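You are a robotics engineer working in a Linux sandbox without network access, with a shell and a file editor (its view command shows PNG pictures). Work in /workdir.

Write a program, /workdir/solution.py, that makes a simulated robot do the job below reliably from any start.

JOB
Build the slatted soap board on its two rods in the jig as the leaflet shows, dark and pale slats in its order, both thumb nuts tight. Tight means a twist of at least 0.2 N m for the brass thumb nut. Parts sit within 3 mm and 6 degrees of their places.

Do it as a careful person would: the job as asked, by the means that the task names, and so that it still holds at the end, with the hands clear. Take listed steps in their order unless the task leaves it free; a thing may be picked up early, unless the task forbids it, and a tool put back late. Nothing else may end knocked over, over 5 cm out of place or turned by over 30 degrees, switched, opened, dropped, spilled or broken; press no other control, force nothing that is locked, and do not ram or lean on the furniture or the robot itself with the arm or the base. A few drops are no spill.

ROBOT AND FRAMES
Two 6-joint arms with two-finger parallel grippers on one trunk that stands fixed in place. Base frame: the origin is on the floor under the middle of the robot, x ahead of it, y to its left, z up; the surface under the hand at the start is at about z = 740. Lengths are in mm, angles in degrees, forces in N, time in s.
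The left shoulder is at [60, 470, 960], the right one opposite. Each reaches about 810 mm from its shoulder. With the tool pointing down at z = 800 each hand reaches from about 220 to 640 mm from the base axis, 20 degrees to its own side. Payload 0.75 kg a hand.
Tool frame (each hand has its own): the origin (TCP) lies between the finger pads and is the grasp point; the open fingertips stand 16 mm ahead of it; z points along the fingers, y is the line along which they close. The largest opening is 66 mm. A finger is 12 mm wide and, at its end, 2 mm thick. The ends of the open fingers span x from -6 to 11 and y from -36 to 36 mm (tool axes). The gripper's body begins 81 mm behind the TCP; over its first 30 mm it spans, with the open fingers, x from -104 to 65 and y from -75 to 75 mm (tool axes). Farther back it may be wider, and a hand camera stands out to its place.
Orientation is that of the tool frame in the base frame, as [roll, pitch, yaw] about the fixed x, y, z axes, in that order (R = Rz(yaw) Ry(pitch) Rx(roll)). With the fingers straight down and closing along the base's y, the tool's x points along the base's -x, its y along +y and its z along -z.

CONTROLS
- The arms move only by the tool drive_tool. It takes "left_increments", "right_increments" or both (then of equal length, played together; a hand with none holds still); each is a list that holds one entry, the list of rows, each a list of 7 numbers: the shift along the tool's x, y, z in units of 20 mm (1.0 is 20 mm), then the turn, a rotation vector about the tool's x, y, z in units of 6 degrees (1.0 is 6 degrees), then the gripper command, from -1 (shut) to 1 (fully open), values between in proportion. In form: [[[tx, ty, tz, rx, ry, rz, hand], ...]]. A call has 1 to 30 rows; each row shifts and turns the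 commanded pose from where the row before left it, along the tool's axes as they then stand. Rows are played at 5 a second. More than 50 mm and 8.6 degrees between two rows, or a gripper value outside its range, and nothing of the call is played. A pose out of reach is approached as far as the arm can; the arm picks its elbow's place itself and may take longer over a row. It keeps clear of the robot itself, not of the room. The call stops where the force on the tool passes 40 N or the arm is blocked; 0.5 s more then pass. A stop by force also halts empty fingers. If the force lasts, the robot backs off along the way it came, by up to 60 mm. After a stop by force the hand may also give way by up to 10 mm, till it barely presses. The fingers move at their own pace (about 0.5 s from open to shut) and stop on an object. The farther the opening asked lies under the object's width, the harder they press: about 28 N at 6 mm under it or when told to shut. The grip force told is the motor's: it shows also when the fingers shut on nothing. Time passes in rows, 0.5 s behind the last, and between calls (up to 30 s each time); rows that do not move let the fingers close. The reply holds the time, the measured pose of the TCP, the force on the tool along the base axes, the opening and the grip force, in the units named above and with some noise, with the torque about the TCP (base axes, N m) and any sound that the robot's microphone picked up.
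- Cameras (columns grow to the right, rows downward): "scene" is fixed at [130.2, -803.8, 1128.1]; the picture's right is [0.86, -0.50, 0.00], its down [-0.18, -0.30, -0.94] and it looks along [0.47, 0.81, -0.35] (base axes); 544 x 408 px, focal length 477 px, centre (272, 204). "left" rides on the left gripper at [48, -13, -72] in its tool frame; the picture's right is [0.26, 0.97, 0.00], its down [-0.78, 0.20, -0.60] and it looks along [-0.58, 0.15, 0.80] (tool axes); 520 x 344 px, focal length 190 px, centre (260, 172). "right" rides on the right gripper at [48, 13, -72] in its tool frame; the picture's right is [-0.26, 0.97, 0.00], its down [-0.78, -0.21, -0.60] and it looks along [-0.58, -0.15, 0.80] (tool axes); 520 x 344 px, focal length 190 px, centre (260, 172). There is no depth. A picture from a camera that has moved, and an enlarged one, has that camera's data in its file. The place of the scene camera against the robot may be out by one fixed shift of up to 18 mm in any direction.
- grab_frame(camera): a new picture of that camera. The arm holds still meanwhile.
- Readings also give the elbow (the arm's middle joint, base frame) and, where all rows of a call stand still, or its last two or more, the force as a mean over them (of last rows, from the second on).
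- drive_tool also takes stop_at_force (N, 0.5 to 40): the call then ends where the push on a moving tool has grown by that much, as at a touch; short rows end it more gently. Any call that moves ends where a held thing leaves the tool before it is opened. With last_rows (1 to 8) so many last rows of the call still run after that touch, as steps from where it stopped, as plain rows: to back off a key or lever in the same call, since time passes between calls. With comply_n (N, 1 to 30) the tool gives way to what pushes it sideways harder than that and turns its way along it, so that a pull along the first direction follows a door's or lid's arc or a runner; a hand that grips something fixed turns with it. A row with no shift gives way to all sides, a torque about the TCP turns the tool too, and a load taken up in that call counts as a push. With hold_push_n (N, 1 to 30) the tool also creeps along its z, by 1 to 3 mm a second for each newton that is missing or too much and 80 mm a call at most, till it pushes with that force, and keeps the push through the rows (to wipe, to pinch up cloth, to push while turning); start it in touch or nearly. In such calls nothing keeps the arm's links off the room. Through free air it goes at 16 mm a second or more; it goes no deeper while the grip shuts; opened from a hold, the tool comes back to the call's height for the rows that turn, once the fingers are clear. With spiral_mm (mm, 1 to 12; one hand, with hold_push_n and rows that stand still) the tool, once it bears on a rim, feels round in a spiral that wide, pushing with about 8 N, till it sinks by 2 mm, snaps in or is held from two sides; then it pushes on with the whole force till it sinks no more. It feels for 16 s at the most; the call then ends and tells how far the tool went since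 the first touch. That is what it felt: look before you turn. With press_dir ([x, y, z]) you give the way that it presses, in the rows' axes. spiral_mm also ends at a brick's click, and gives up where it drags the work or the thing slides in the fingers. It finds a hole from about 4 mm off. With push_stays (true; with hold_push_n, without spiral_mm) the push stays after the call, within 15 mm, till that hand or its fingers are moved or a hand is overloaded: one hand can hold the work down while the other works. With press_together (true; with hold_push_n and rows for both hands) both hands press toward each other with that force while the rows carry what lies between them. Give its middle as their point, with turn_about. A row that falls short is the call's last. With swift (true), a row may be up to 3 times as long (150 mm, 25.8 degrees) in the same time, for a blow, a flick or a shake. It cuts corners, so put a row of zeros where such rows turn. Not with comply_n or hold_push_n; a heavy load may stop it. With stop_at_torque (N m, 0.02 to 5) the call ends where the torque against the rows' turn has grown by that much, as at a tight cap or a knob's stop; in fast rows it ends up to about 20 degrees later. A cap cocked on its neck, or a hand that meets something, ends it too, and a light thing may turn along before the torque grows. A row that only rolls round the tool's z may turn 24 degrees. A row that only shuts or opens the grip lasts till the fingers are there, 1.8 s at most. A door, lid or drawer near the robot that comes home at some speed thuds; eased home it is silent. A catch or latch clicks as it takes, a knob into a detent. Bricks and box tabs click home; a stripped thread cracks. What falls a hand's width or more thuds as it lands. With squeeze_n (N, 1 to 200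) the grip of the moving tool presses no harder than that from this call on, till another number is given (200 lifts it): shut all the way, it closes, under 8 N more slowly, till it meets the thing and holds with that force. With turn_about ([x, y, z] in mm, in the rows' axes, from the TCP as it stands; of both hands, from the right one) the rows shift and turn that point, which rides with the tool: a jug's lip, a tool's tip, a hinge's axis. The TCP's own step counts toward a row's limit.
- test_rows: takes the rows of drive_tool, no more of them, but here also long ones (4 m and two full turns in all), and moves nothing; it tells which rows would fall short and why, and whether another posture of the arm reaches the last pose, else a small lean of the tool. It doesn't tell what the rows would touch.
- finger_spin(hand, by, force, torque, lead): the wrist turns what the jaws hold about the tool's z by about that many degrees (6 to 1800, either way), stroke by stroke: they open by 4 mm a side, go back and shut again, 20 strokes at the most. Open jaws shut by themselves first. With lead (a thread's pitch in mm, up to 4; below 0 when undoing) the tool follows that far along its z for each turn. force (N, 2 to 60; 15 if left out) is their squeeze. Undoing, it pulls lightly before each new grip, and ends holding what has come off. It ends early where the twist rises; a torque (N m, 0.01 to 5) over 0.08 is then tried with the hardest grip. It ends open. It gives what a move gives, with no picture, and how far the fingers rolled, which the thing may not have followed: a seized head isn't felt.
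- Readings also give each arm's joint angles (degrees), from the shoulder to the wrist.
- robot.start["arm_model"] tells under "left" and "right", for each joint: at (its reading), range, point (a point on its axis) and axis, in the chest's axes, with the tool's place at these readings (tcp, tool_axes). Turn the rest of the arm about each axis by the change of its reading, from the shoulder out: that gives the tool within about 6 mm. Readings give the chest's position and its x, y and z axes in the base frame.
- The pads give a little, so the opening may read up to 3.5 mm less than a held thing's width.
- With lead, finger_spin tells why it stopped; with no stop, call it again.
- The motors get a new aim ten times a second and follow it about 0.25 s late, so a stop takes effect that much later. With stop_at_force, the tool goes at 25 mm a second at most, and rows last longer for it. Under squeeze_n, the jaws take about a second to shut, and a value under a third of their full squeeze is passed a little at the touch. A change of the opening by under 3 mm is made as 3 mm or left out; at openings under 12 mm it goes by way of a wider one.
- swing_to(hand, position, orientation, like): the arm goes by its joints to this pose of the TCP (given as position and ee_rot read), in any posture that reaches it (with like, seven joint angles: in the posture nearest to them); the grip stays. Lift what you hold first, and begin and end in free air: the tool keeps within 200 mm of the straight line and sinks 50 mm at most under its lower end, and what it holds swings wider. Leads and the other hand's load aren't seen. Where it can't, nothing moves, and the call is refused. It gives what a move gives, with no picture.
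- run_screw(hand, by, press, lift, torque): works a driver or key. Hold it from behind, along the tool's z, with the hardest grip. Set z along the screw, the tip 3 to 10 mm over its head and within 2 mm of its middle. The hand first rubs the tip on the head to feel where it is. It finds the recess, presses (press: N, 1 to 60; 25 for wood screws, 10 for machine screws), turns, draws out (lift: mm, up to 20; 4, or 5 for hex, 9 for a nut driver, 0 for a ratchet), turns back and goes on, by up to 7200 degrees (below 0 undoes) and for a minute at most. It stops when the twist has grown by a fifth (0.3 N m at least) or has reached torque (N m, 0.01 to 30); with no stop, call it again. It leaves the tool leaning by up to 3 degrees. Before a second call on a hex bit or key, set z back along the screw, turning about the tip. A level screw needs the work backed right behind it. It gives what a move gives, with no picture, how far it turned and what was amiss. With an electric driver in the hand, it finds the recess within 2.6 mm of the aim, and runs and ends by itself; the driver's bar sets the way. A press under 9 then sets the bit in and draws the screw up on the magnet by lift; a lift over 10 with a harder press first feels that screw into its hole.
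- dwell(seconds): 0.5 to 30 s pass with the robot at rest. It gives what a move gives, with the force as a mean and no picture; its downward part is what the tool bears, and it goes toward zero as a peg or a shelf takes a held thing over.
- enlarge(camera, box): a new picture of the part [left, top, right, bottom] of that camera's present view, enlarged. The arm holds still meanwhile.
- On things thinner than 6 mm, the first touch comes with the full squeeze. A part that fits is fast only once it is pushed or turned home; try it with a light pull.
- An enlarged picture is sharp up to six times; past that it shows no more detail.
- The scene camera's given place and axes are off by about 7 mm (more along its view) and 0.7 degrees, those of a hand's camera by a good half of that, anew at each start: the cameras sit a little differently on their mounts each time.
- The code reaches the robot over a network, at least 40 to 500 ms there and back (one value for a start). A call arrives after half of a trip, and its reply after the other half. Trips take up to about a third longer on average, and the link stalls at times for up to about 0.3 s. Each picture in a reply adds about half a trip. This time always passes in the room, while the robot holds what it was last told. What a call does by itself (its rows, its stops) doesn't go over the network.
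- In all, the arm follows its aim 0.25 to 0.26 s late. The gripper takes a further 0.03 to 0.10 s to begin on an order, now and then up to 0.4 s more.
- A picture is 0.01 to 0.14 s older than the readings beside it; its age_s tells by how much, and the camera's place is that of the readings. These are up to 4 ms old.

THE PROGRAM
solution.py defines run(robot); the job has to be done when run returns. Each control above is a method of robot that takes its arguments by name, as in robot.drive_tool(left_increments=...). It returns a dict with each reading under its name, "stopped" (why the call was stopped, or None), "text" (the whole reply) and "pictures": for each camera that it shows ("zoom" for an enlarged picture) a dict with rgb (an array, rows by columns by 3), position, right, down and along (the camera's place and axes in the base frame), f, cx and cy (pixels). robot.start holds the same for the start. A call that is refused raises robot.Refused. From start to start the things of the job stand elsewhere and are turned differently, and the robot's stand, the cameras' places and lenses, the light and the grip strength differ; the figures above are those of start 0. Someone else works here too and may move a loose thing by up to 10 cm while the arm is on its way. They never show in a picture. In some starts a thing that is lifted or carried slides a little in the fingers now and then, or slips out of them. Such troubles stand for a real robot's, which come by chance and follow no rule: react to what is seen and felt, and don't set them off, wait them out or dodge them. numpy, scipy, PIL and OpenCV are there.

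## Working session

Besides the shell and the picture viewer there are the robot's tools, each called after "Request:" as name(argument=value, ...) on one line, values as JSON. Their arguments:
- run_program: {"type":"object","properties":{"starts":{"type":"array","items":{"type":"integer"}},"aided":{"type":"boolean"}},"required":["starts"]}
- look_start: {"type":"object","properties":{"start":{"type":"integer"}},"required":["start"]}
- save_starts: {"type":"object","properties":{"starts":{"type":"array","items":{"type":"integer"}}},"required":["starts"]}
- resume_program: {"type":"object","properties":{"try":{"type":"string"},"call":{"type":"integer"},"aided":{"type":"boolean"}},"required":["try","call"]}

Start 0 reads:
time_s: 0.0
left_position: [349.1, 41.4, 966.0]
left_ee_rot: [179.2, -0.6, 179.8]
left_contact_force: [-0.2, 0.3, 0.9]
left_wrist_torque: [-0.03, 0.01, -0.04]
left_opening: 65.9
left_gripper_force: 0.0
left_joint angles: [56.0, 34.9, 0.0, 56.3, 0.1, 89.8, 55.7]
left_elbow: [182.8, 287.1, 1172.0]
right_position: [448.8, -394.5, 1055.6]
right_ee_rot: [-179.8, -0.8, -179.9]
right_contact_force: [1.1, 0.2, 0.9]
right_wrist_torque: [-0.01, 0.03, 0.0]
right_opening: 65.9
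right_gripper_force: 0.0
right_joint angles: [11.0, 7.7, 0.0, 81.2, -0.1, 92.0, 10.9]
right_elbow: [157.1, -451.0, 1249.1]
chest position: [0.1, 0.0, 960.0]
chest axes: [[1.0, 0.0, 0.0], [0.0, 1.0, 0.0], [0.0, 0.0, 1.0]]
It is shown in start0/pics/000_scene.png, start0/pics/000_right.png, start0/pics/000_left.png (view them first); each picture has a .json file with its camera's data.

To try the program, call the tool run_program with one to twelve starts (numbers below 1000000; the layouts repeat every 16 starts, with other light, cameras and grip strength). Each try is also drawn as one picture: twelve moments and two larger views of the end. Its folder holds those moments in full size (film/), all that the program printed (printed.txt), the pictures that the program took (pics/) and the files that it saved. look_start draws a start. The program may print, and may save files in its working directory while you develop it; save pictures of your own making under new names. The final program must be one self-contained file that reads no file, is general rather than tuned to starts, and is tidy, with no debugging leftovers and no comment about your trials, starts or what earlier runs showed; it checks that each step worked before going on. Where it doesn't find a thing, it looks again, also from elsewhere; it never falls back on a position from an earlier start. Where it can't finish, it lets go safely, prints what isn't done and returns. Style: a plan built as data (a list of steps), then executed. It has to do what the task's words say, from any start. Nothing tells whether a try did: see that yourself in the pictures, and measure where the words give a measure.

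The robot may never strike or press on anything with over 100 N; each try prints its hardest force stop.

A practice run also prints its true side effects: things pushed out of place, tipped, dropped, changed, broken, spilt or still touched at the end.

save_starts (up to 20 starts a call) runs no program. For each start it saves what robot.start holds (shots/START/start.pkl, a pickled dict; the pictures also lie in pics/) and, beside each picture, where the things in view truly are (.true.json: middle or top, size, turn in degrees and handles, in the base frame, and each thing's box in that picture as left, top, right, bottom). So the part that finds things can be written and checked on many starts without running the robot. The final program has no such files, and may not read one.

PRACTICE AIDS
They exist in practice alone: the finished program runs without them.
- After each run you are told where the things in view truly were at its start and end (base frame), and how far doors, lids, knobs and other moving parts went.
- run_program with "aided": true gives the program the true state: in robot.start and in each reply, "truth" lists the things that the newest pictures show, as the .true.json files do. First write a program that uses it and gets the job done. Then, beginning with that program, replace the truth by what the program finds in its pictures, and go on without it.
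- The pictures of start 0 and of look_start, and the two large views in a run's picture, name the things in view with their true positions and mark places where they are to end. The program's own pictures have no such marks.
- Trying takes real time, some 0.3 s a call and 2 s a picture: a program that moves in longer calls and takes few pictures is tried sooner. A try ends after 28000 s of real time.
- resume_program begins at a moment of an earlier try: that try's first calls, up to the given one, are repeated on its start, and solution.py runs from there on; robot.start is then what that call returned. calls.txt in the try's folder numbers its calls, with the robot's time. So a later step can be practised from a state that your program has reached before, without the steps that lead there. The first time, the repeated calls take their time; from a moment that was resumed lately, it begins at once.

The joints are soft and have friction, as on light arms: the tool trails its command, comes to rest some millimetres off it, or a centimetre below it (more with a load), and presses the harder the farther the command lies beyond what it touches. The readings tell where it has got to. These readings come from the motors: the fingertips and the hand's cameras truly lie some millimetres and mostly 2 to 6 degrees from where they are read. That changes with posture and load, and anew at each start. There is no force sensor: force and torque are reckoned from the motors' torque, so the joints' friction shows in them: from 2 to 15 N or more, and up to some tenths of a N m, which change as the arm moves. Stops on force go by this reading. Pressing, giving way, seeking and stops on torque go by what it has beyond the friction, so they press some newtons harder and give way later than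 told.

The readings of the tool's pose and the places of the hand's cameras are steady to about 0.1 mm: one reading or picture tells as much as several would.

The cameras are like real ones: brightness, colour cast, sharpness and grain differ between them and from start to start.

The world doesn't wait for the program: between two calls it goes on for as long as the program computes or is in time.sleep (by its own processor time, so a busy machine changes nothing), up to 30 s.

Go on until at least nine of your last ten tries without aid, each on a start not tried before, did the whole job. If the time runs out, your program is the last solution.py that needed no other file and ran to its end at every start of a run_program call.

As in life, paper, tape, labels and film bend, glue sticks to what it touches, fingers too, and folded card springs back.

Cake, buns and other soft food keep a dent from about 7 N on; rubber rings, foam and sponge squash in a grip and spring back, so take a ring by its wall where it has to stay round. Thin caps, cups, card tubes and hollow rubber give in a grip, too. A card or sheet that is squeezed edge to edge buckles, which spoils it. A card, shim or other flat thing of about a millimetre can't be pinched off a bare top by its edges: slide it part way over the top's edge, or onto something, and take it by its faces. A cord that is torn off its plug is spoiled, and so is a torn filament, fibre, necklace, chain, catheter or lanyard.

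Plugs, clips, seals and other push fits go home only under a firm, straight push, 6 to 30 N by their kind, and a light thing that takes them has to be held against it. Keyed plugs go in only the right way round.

```bash
cd /workdir; ls -laR . | head -50; cat start0/pics/*.json; nproc; free -g; python3 -c "import numpy, scipy, cv2, PIL; print(numpy.__version__, scipy.__version__, cv2.__version__, PIL.__version__)"
```

```text
.:
total 16
drwxr-xr-x  4 agent agent 4096 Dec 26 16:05 .
drwxr-xr-x 22 root  root  4096 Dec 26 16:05 ..
drwxr-xr-x  2 agent agent 4096 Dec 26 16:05 pics
drwxr-xr-x  3 agent agent 4096 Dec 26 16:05 start0

./pics:
total 8
drwxr-xr-x 2 agent agent 4096 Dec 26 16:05 .
drwxr-xr-x 4 agent agent 4096 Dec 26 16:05 ..

./start0:
total 12
drwxr-xr-x 3 agent agent 4096 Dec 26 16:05 .
drwxr-xr-x 4 agent agent 4096 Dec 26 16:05 ..
drwxr-xr-x 2 agent agent 4096 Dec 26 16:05 pics

./start0/pics:
total 880
drwxr-xr-x 2 agent agent   4096 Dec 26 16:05 .
drwxr-xr-x 3 agent agent   4096 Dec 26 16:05 ..
-rw-r--r-- 1 agent agent    195 Jan  1  1970 000_left.json
-rw-r--r-- 1 agent agent 271677 Jan  1  1970 000_left.png
-rw-r--r-- 1 agent agent    198 Jan  1  1970 000_right.json
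-rw-r--r-- 1 agent agent 264944 Jan  1  1970 000_right.png
-rw-r--r-- 1 agent agent    197 Jan  1  1970 000_scene.json
-rw-r--r-- 1 agent agent 336233 Jan  1  1970 000_scene.png
{"position": [302.0, 27.8, 1038.3], "right": [-0.2521, 0.9676, 0.0169], "down": [0.7829, 0.1936, 0.5914], "along": [0.5689, 0.1623, -0.8062], "f": 190.2, "cx": 260.0, "cy": 172.0, "age_s": 0.041}{"position": [401.8, -381.6, 1128.9], "right": [0.2537, 0.9672, -0.0067], "down": [0.7845, -0.2017, 0.5865], "along": [0.566, -0.1541, -0.8099], "f": 190.2, "cx": 260.0, "cy": 172.0, "age_s": 0.032}{"position": [130.2, -803.8, 1128.1], "right": [0.8646, -0.5025, 0.0], "down": [-0.1763, -0.3033, -0.9364], "along": [0.4705, 0.8096, -0.3508], "f": 476.6, "cx": 272.0, "cy": 204.0, "age_s": 0.027}2
               total        used        free      shared  buff/cache   available
Mem:               3           0           3           0           0           3
Swap:              0           0           0
2.3.5 1.16.1 4.12.0 12.3.0
```

View /workdir/start0/pics/000_scene.png

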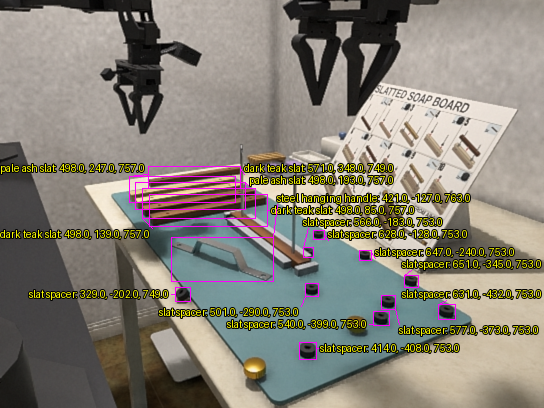

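View /workdir/start0/pics/000_right.png

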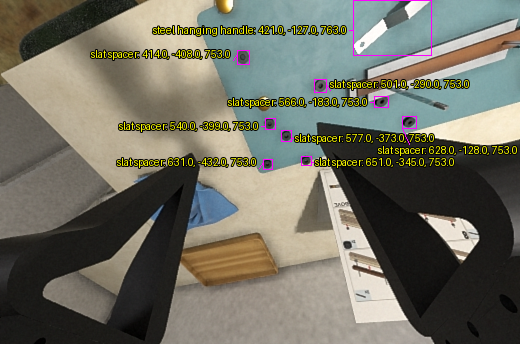

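View /workdir/start0/pics/000_left.png

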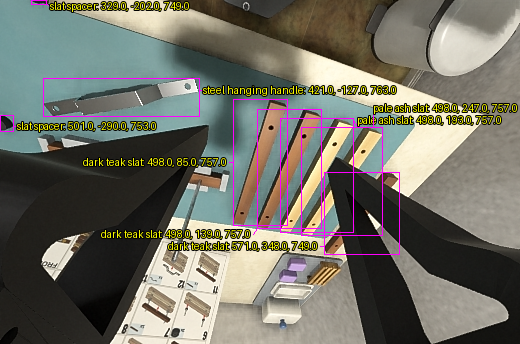

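Request:
save_starts(starts=[0,1,2,3,4,5,6,7,8,9,10,11,12,13,14,15])

```text
shots/0: start.pkl, pics/000_scene.true.json, pics/000_right.true.json, pics/000_left.true.json
shots/1: start.pkl, pics/000_scene.true.json, pics/000_right.true.json, pics/000_left.true.json
shots/2: start.pkl, pics/000_scene.true.json, pics/000_right.true.json, pics/000_left.true.json
shots/3: start.pkl, pics/000_scene.true.json, pics/000_right.true.json, pics/000_left.true.json
shots/4: start.pkl, pics/000_scene.true.json, pics/000_right.true.json, pics/000_left.true.json
shots/5: start.pkl, pics/000_scene.true.json, pics/000_right.true.json, pics/000_left.true.json
shots/6: start.pkl, pics/000_scene.true.json, pics/000_right.true.json, pics/000_left.true.json
shots/7: start.pkl, pics/000_scene.true.json, pics/000_right.true.json, pics/000_left.true.json
shots/8: start.pkl, pics/000_scene.true.json, pics/000_right.true.json, pics/000_left.true.json
shots/9: start.pkl, pics/000_scene.true.json, pics/000_right.true.json, pics/000_left.true.json
shots/10: start.pkl, pics/000_scene.true.json, pics/000_right.true.json, pics/000_left.true.json
shots/11: start.pkl, pics/000_scene.true.json, pics/000_right.true.json, pics/000_left.true.json
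shots/12: start.pkl, pics/000_scene.true.json, pics/000_right.true.json, pics/000_left.true.json
shots/13: start.pkl, pics/000_scene.true.json, pics/000_right.true.json, pics/000_left.true.json
shots/14: start.pkl, pics/000_scene.true.json, pics/000_right.true.json, pics/000_left.true.json
shots/15: start.pkl, pics/000_scene.true.json, pics/000_right.true.json, pics/000_left.true.json
```

```bash
cd /workdir; ls -R shots | head -40; ls pics | head
```

```text
shots:
0
1
10
11
12
13
14
15
2
3
4
5
6
7
8
9

shots/0:
pics
start.pkl

shots/0/pics:
000_left.json
000_left.png
000_left.true.json
000_right.json
000_right.png
000_right.true.json
000_scene.json
000_scene.png
000_scene.true.json

shots/1:
pics
start.pkl

shots/1/pics:
000_left.json
000_left.png
```

```bash
cd /workdir; cat shots/0/pics/*.true.json; echo; python3 -c "
import pickle
d=pickle.load(open('shots/0/start.pkl','rb'))
for k,v in d.items():
    if k=='pictures':
        for c,p in v.items(): print(c,{a:(b.shape if a=='rgb' else b) for a,b in p.items()})
    else: print(k,repr(v))
"
python3 -c "
from PIL import Image
for j in range(4):
  W=Image.new('RGB',(544*2*1,408*2))
  for i in range(4):
    W.paste(Image.open(f'shots/{j*4+i}/pics/000_scene.png'),(544*(i%2),408*(i//2)))
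  W=W.resize((1632,1224),Image.LANCZOS)
  W.save(f'/tmp/m{j}.png')
"
```

```text
{"time_s": 0.0, "things": [{"name": "slat spacer", "centre": [566.0, -183.0, 753.0], "size": [18.0, 18.0, 10.0], "yaw": -103.0, "tilt": 0, "foot_top_z": [748.0, 758.0]}, {"name": "slat spacer", "centre": [631.0, -432.0, 753.0], "size": [18.0, 18.0, 10.0], "yaw": -103.0, "tilt": 0, "foot_top_z": [748.0, 758.0]}, {"name": "pale ash slat", "centre": [498.0, 193.0, 757.0], "size": [260.0, 24.0, 18.0], "yaw": 0.0, "tilt": 0, "foot_top_z": [748.0, 766.0], "box": [280, 118, 353, 232]}, {"name": "slat spacer", "centre": [414.0, -408.0, 753.0], "size": [18.0, 18.0, 10.0], "yaw": 113.0, "tilt": 0, "foot_top_z": [748.0, 758.0]}, {"name": "slat spacer", "centre": [647.0, -240.0, 753.0], "size": [18.0, 18.0, 10.0], "yaw": -4.0, "tilt": 0, "foot_top_z": [748.0, 758.0]}, {"name": "dark teak slat", "centre": [498.0, 85.0, 757.0], "size": [260.0, 24.0, 18.0], "yaw": 0.0, "tilt": 0, "foot_top_z": [748.0, 766.0], "box": [233, 99, 287, 225]}, {"name": "slat spacer", "centre": [329.0, -202.0, 749.0], "size": [18.0, 18.0, 10.0], "yaw": 120.0, "tilt": 28, "foot_top_z": [739.0, 759.0], "box": [31, 0, 46, 4]}, {"name": "slat spacer", "centre": [651.0, -345.0, 753.0], "size": [18.0, 18.0, 10.0], "yaw": 11.0, "tilt": 0, "foot_top_z": [748.0, 758.0]}, {"name": "dark teak slat", "centre": [571.0, 348.0, 749.0], "size": [260.0, 24.0, 18.0], "yaw": 1.0, "tilt": 0, "foot_top_z": [740.0, 758.0], "box": [324, 172, 399, 254]}, {"name": "slat spacer", "centre": [501.0, -290.0, 753.0], "size": [18.0, 18.0, 10.0], "yaw": -94.0, "tilt": 0, "foot_top_z": [748.0, 758.0], "box": [0, 115, 13, 131]}, {"name": "slat spacer", "centre": [540.0, -399.0, 753.0], "size": [18.0, 18.0, 10.0], "yaw": -97.0, "tilt": 0, "foot_top_z": [748.0, 758.0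]}, {"name": "pale ash slat", "centre": [498.0, 247.0, 757.0], "size": [260.0, 24.0, 18.0], "yaw": 0.0, "tilt": 0, "foot_top_z": [748.0, 766.0], "box": [301, 127, 382, 235]}, {"name": "slat spacer", "centre": [577.0, -373.0, 753.0], "size": [18.0, 18.0, 10.0], "yaw": 122.0, "tilt": 0, "foot_top_z": [748.0, 758.0]}, {"name": "slat spacer", "centre": [628.0, -128.0, 753.0], "size": [18.0, 18.0, 10.0], "yaw": -8.0, "tilt": 0, "foot_top_z": [748.0, 758.0]}, {"name": "dark teak slat", "centre": [498.0, 139.0, 757.0], "size": [260.0, 24.0, 18.0], "yaw": 0.0, "tilt": 0, "foot_top_z": [748.0, 766.0], "box": [257, 109, 321, 228]}, {"name": "steel hanging handle", "centre": [421.0, -127.0, 763.0], "size": [214.0, 18.0, 31.0], "yaw": 114.0, "tilt": 0, "foot_top_z": [748.0, 779.0], "box": [43, 78, 199, 116]}]}{"time_s": 0.0, "things": [{"name": "slat spacer", "centre": [566.0, -183.0, 753.0], "size": [18.0, 18.0, 10.0], "yaw": -103.0, "tilt": 0, "foot_top_z": [748.0, 758.0], "box": [374, 96, 388, 107]}, {"name": "slat spacer", "centre": [631.0, -432.0, 753.0], "size": [18.0, 18.0, 10.0], "yaw": -103.0, "tilt": 0, "foot_top_z": [748.0, 758.0], "box": [263, 159, 272, 169]}, {"name": "pale ash slat", "centre": [498.0, 193.0, 757.0], "size": [260.0, 24.0, 18.0], "yaw": 0.0, "tilt": 0, "foot_top_z": [748.0, 766.0]}, {"name": "slat spacer", "centre": [414.0, -408.0, 753.0], "size": [18.0, 18.0, 10.0], "yaw": 113.0, "tilt": 0, "foot_top_z": [748.0, 758.0], "box": [237, 50, 249, 64]}, {"name": "slat spacer", "centre": [647.0, -240.0, 753.0], "size": [18.0, 18.0, 10.0], "yaw": -4.0, "tilt": 0, "foot_top_z": [748.0, 758.0]}, {"name": "dark teak slat", "centre": [498.0, 85.0, 757.0], "size": [260.0, 24.0, 18.0], "yaw": 0.0, "tilt": 0, "foot_top_z": [748.0, 766.0]}, {"name": "slat spacer", "centre":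 [329.0, -202.0, 749.0], "size": [18.0, 18.0, 10.0], "yaw": 120.0, "tilt": 28, "foot_top_z": [739.0, 759.0]}, {"name": "slat spacer", "centre": [651.0, -345.0, 753.0], "size": [18.0, 18.0, 10.0], "yaw": 11.0, "tilt": 0, "foot_top_z": [748.0, 758.0], "box": [301, 156, 311, 165]}, {"name": "dark teak slat", "centre": [571.0, 348.0, 749.0], "size": [260.0, 24.0, 18.0], "yaw": 1.0, "tilt": 0, "foot_top_z": [740.0, 758.0]}, {"name": "slat spacer", "centre": [501.0, -290.0, 753.0], "size": [18.0, 18.0, 10.0], "yaw": -94.0, "tilt": 0, "foot_top_z": [748.0, 758.0], "box": [314, 79, 326, 92]}, {"name": "slat spacer", "centre": [540.0, -399.0, 753.0], "size": [18.0, 18.0, 10.0], "yaw": -97.0, "tilt": 0, "foot_top_z": [748.0, 758.0], "box": [265, 118, 275, 129]}, {"name": "pale ash slat", "centre": [498.0, 247.0, 757.0], "size": [260.0, 24.0, 18.0], "yaw": 0.0, "tilt": 0, "foot_top_z": [748.0, 766.0]}, {"name": "slat spacer", "centre": [577.0, -373.0, 753.0], "size": [18.0, 18.0, 10.0], "yaw": 122.0, "tilt": 0, "foot_top_z": [748.0, 758.0], "box": [281, 130, 291, 141]}, {"name": "slat spacer", "centre": [628.0, -128.0, 753.0], "size": [18.0, 18.0, 10.0], "yaw": -8.0, "tilt": 0, "foot_top_z": [748.0, 758.0], "box": [402, 116, 416, 128]}, {"name": "dark teak slat", "centre": [498.0, 139.0, 757.0], "size": [260.0, 24.0, 18.0], "yaw": 0.0, "tilt": 0, "foot_top_z": [748.0, 766.0]}, {"name": "steel hanging handle", "centre": [421.0, -127.0, 763.0], "size": [214.0, 18.0, 31.0], "yaw": 114.0, "tilt": 0, "foot_top_z": [748.0, 779.0], "box": [353, 0, 431, 55]}]}{"time_s": 0.0, "things": [{"name": "slat spacer", "centre": [566.0, -183.0, 753.0], "size": [18.0, 18.0, 10.0], "yaw": -103.0, "tilt": 0, "foot_top_z": [748.0, 758.0], "box": [303, 247, 313, 257]}, {"name": "slat spacer", "centre": [631.0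, -432.0, 753.0], "size": [18.0, 18.0, 10.0], "yaw": -103.0, "tilt": 0, "foot_top_z": [748.0, 758.0], "box": [438, 304, 455, 319]}, {"name": "pale ash slat", "centre": [498.0, 193.0, 757.0], "size": [260.0, 24.0, 18.0], "yaw": 0.0, "tilt": 0, "foot_top_z": [748.0, 766.0], "box": [135, 182, 245, 209]}, {"name": "slat spacer", "centre": [414.0, -408.0, 753.0], "size": [18.0, 18.0, 10.0], "yaw": 113.0, "tilt": 0, "foot_top_z": [748.0, 758.0], "box": [299, 342, 316, 359]}, {"name": "slat spacer", "centre": [647.0, -240.0, 753.0], "size": [18.0, 18.0, 10.0], "yaw": -4.0, "tilt": 0, "foot_top_z": [748.0, 758.0], "box": [359, 250, 371, 260]}, {"name": "dark teak slat", "centre": [498.0, 85.0, 757.0], "size": [260.0, 24.0, 18.0], "yaw": 0.0, "tilt": 0, "foot_top_z": [748.0, 766.0], "box": [149, 194, 267, 226]}, {"name": "slat spacer", "centre": [329.0, -202.0, 749.0], "size": [18.0, 18.0, 10.0], "yaw": 120.0, "tilt": 28, "foot_top_z": [739.0, 759.0], "box": [175, 287, 190, 301]}, {"name": "slat spacer", "centre": [651.0, -345.0, 753.0], "size": [18.0, 18.0, 10.0], "yaw": 11.0, "tilt": 0, "foot_top_z": [748.0, 758.0], "box": [404, 275, 418, 287]}, {"name": "dark teak slat", "centre": [571.0, 348.0, 749.0], "size": [260.0, 24.0, 18.0], "yaw": 1.0, "tilt": 0, "foot_top_z": [740.0, 758.0], "box": [148, 166, 240, 188]}, {"name": "slat spacer", "centre": [501.0, -290.0, 753.0], "size": [18.0, 18.0, 10.0], "yaw": -94.0, "tilt": 0, "foot_top_z": [748.0, 758.0], "box": [305, 283, 318, 296]}, {"name": "slat spacer", "centre": [540.0, -399.0, 753.0], "size": [18.0, 18.0, 10.0], "yaw": -97.0, "tilt": 0, "foot_top_z": [748.0, 758.0], "box": [373, 311, 389, 325]}, {"name": "pale ash slat", "centre": [498.0, 247.0, 757.0], "size": [260.0, 24.0, 18.0], "yaw": 0.0, "tilt": 0, "foot_top_z": [748.0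, 766.0], "box": [129, 176, 235, 202]}, {"name": "slat spacer", "centre": [577.0, -373.0, 753.0], "size": [18.0, 18.0, 10.0], "yaw": 122.0, "tilt": 0, "foot_top_z": [748.0, 758.0], "box": [381, 295, 395, 309]}, {"name": "slat spacer", "centre": [628.0, -128.0, 753.0], "size": [18.0, 18.0, 10.0], "yaw": -8.0, "tilt": 0, "foot_top_z": [748.0, 758.0], "box": [313, 230, 324, 239]}, {"name": "dark teak slat", "centre": [498.0, 139.0, 757.0], "size": [260.0, 24.0, 18.0], "yaw": 0.0, "tilt": 0, "foot_top_z": [748.0, 766.0], "box": [142, 188, 255, 218]}, {"name": "steel hanging handle", "centre": [421.0, -127.0, 763.0], "size": [214.0, 18.0, 31.0], "yaw": 114.0, "tilt": 0, "foot_top_z": [748.0, 779.0], "box": [171, 237, 273, 281]}]}
stopped None
text 'time_s: 0.0\nleft_position: [349.1, 41.4, 966.0]\nleft_ee_rot: [179.2, -0.6, 179.8]\nleft_contact_force: [-0.2, 0.3, 0.9]\nleft_wrist_torque: [-0.03, 0.01, -0.04]\nleft_opening: 65.9\nleft_gripper_force: 0.0\nleft_joint angles: [56.0, 34.9, 0.0, 56.3, 0.1, 89.8, 55.7]\nleft_elbow: [182.8, 287.1, 1172.0]\nright_position: [448.8, -394.5, 1055.6]\nright_ee_rot: [-179.8, -0.8, -179.9]\nright_contact_force: [1.1, 0.2, 0.9]\nright_wrist_torque: [-0.01, 0.03, 0.0]\nright_opening: 65.9\nright_gripper_force: 0.0\nright_joint angles: [11.0, 7.7, 0.0, 81.2, -0.1, 92.0, 10.9]\nright_elbow: [157.1, -451.0, 1249.1]\nchest position: [0.1, 0.0, 960.0]\nchest axes: [[1.0, 0.0, 0.0], [0.0, 1.0, 0.0], [0.0, 0.0, 1.0]]'
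time_s 0.0
left_position [349.1, 41.4, 966.0]
left_ee_rot [179.2, -0.6, 179.8]
left_contact_force [-0.2, 0.3, 0.9]
left_wrist_torque [-0.03, 0.01, -0.04]
left_opening 65.9
left_gripper_force 0.0
left_joint angles [56.0, 34.9, 0.0, 56.3, 0.1, 89.8, 55.7]
left_elbow [182.8, 287.1, 1172.0]
right_position [448.8, -394.5, 1055.6]
right_ee_rot [-179.8, -0.8, -179.9]
right_contact_force [1.1, 0.2, 0.9]
right_wrist_torque [-0.01, 0.03, 0.0]
right_opening 65.9
right_gripper_force 0.0
right_joint angles [11.0, 7.7, 0.0, 81.2, -0.1, 92.0, 10.9]
right_elbow [157.1, -451.0, 1249.1]
chest position [0.1, 0.0, 960.0]
chest axes [[1.0, 0.0, 0.0], [0.0, 1.0, 0.0], [0.0, 0.0, 1.0]]
scene {'position': array([ 130.2, -803.8, 1128.1]), 'right': array([ 0.8646, -0.5025,  0.    ]), 'down': array([-0.1763, -0.3033, -0.9364]), 'along': array([ 0.4705,  0.8096, -0.3508]), 'f': 476.6, 'cx': 272.0, 'cy': 204.0, 'age_s': 0.027, 'rgb': (408, 544, 3)}
right {'position': array([ 401.8, -381.6, 1128.9]), 'right': array([ 0.2537,  0.9672, -0.0067]), 'down': array([ 0.7845, -0.2017,  0.5865]), 'along': array([ 0.566 , -0.1541, -0.8099]), 'f': 190.2, 'cx': 260.0, 'cy': 172.0, 'age_s': 0.032, 'rgb': (344, 520, 3)}
left {'position': array([ 302. ,   27.8, 1038.3]), 'right': array([-0.2521,  0.9676,  0.0169]), 'down': array([0.7829, 0.1936, 0.5914]), 'along': array([ 0.5689,  0.1623, -0.8062]), 'f': 190.2, 'cx': 260.0, 'cy': 172.0, 'age_s': 0.041, 'rgb': (344, 520, 3)}
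arm_model {'left': {'at': [55.97, 34.93, 0.0, 56.27, 0.11, 89.83, 55.67], 'range': [[-175.0, 175.0], [-104.0, 70.0], [0.0, 0.0], [2.0, 178.0], [-175.0, 175.0], [-105.0, 126.0], [-175.0, 175.0]], 'point': [[60.0, 470.0, -48.0], [60.0, 470.0, 0.0], [60.0, 470.0, 0.0], [183.5, 287.2, 211.8], [295.4, 121.5, 207.7], [351.3, 38.6, 205.6], [350.1, 40.1, 100.8]], 'axis': [[0.0, 0.0, -1.0], [0.8287, 0.5597, 0.0], [0.0, 0.0, 0.0], [0.8287, 0.5597, 0.0], [-0.5595, 0.8285, 0.021], [0.8287, 0.5597, -0.0019], [0.0117, -0.0139, 0.9998]], 'slides': [False, False, False, False, False, False, False], 'tcp': [349.1, 41.4, 5.8], 'tool_axes': [[-0.9999, 0.0043, 0.0109], [0.0044, 0.9999, 0.0138], [-0.0109, 0.0139, -0.9998]]}, 'right': {'at': [11.01, 7.7, 0.0, 81.16, -0.07, 92.01, 10.86], 'range': [[-175.0, 175.0], [-104.0, 70.0], [0.0, 0.0], [2.0, 178.0], [-175.0, 175.0], [-105.0, 126.0], [-175.0, 175.0]], 'point': [[60.0, -470.0, -48.1], [60.0, -470.0, 0.0], [60.0, -470.0, 0.0], [157.4, -451.0, 289.3], [353.7, -412.9, 293.3], [451.8, -393.8, 295.3], [450.3, -394.2, 190.5]], 'axis': [[0.0, 0.0, 1.0], [-0.191, 0.9816, 0.0], [0.0, 0.0, 0.0], [-0.191, 0.9816, 0.0], [0.9814, 0.191, 0.0199], [-0.191, 0.9816, -0.0012], [-0.0148, -0.0041, -0.9999]], 'slides': [False, False, False, False, False, False, False], 'tcp': [448.9, -394.6, 95.5], 'tool_axes': [[-0.9999, -0.0018, 0.014], [-0.0019, 1.0, -0.0041], [-0.014, -0.0041, -0.9999]]}}
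```

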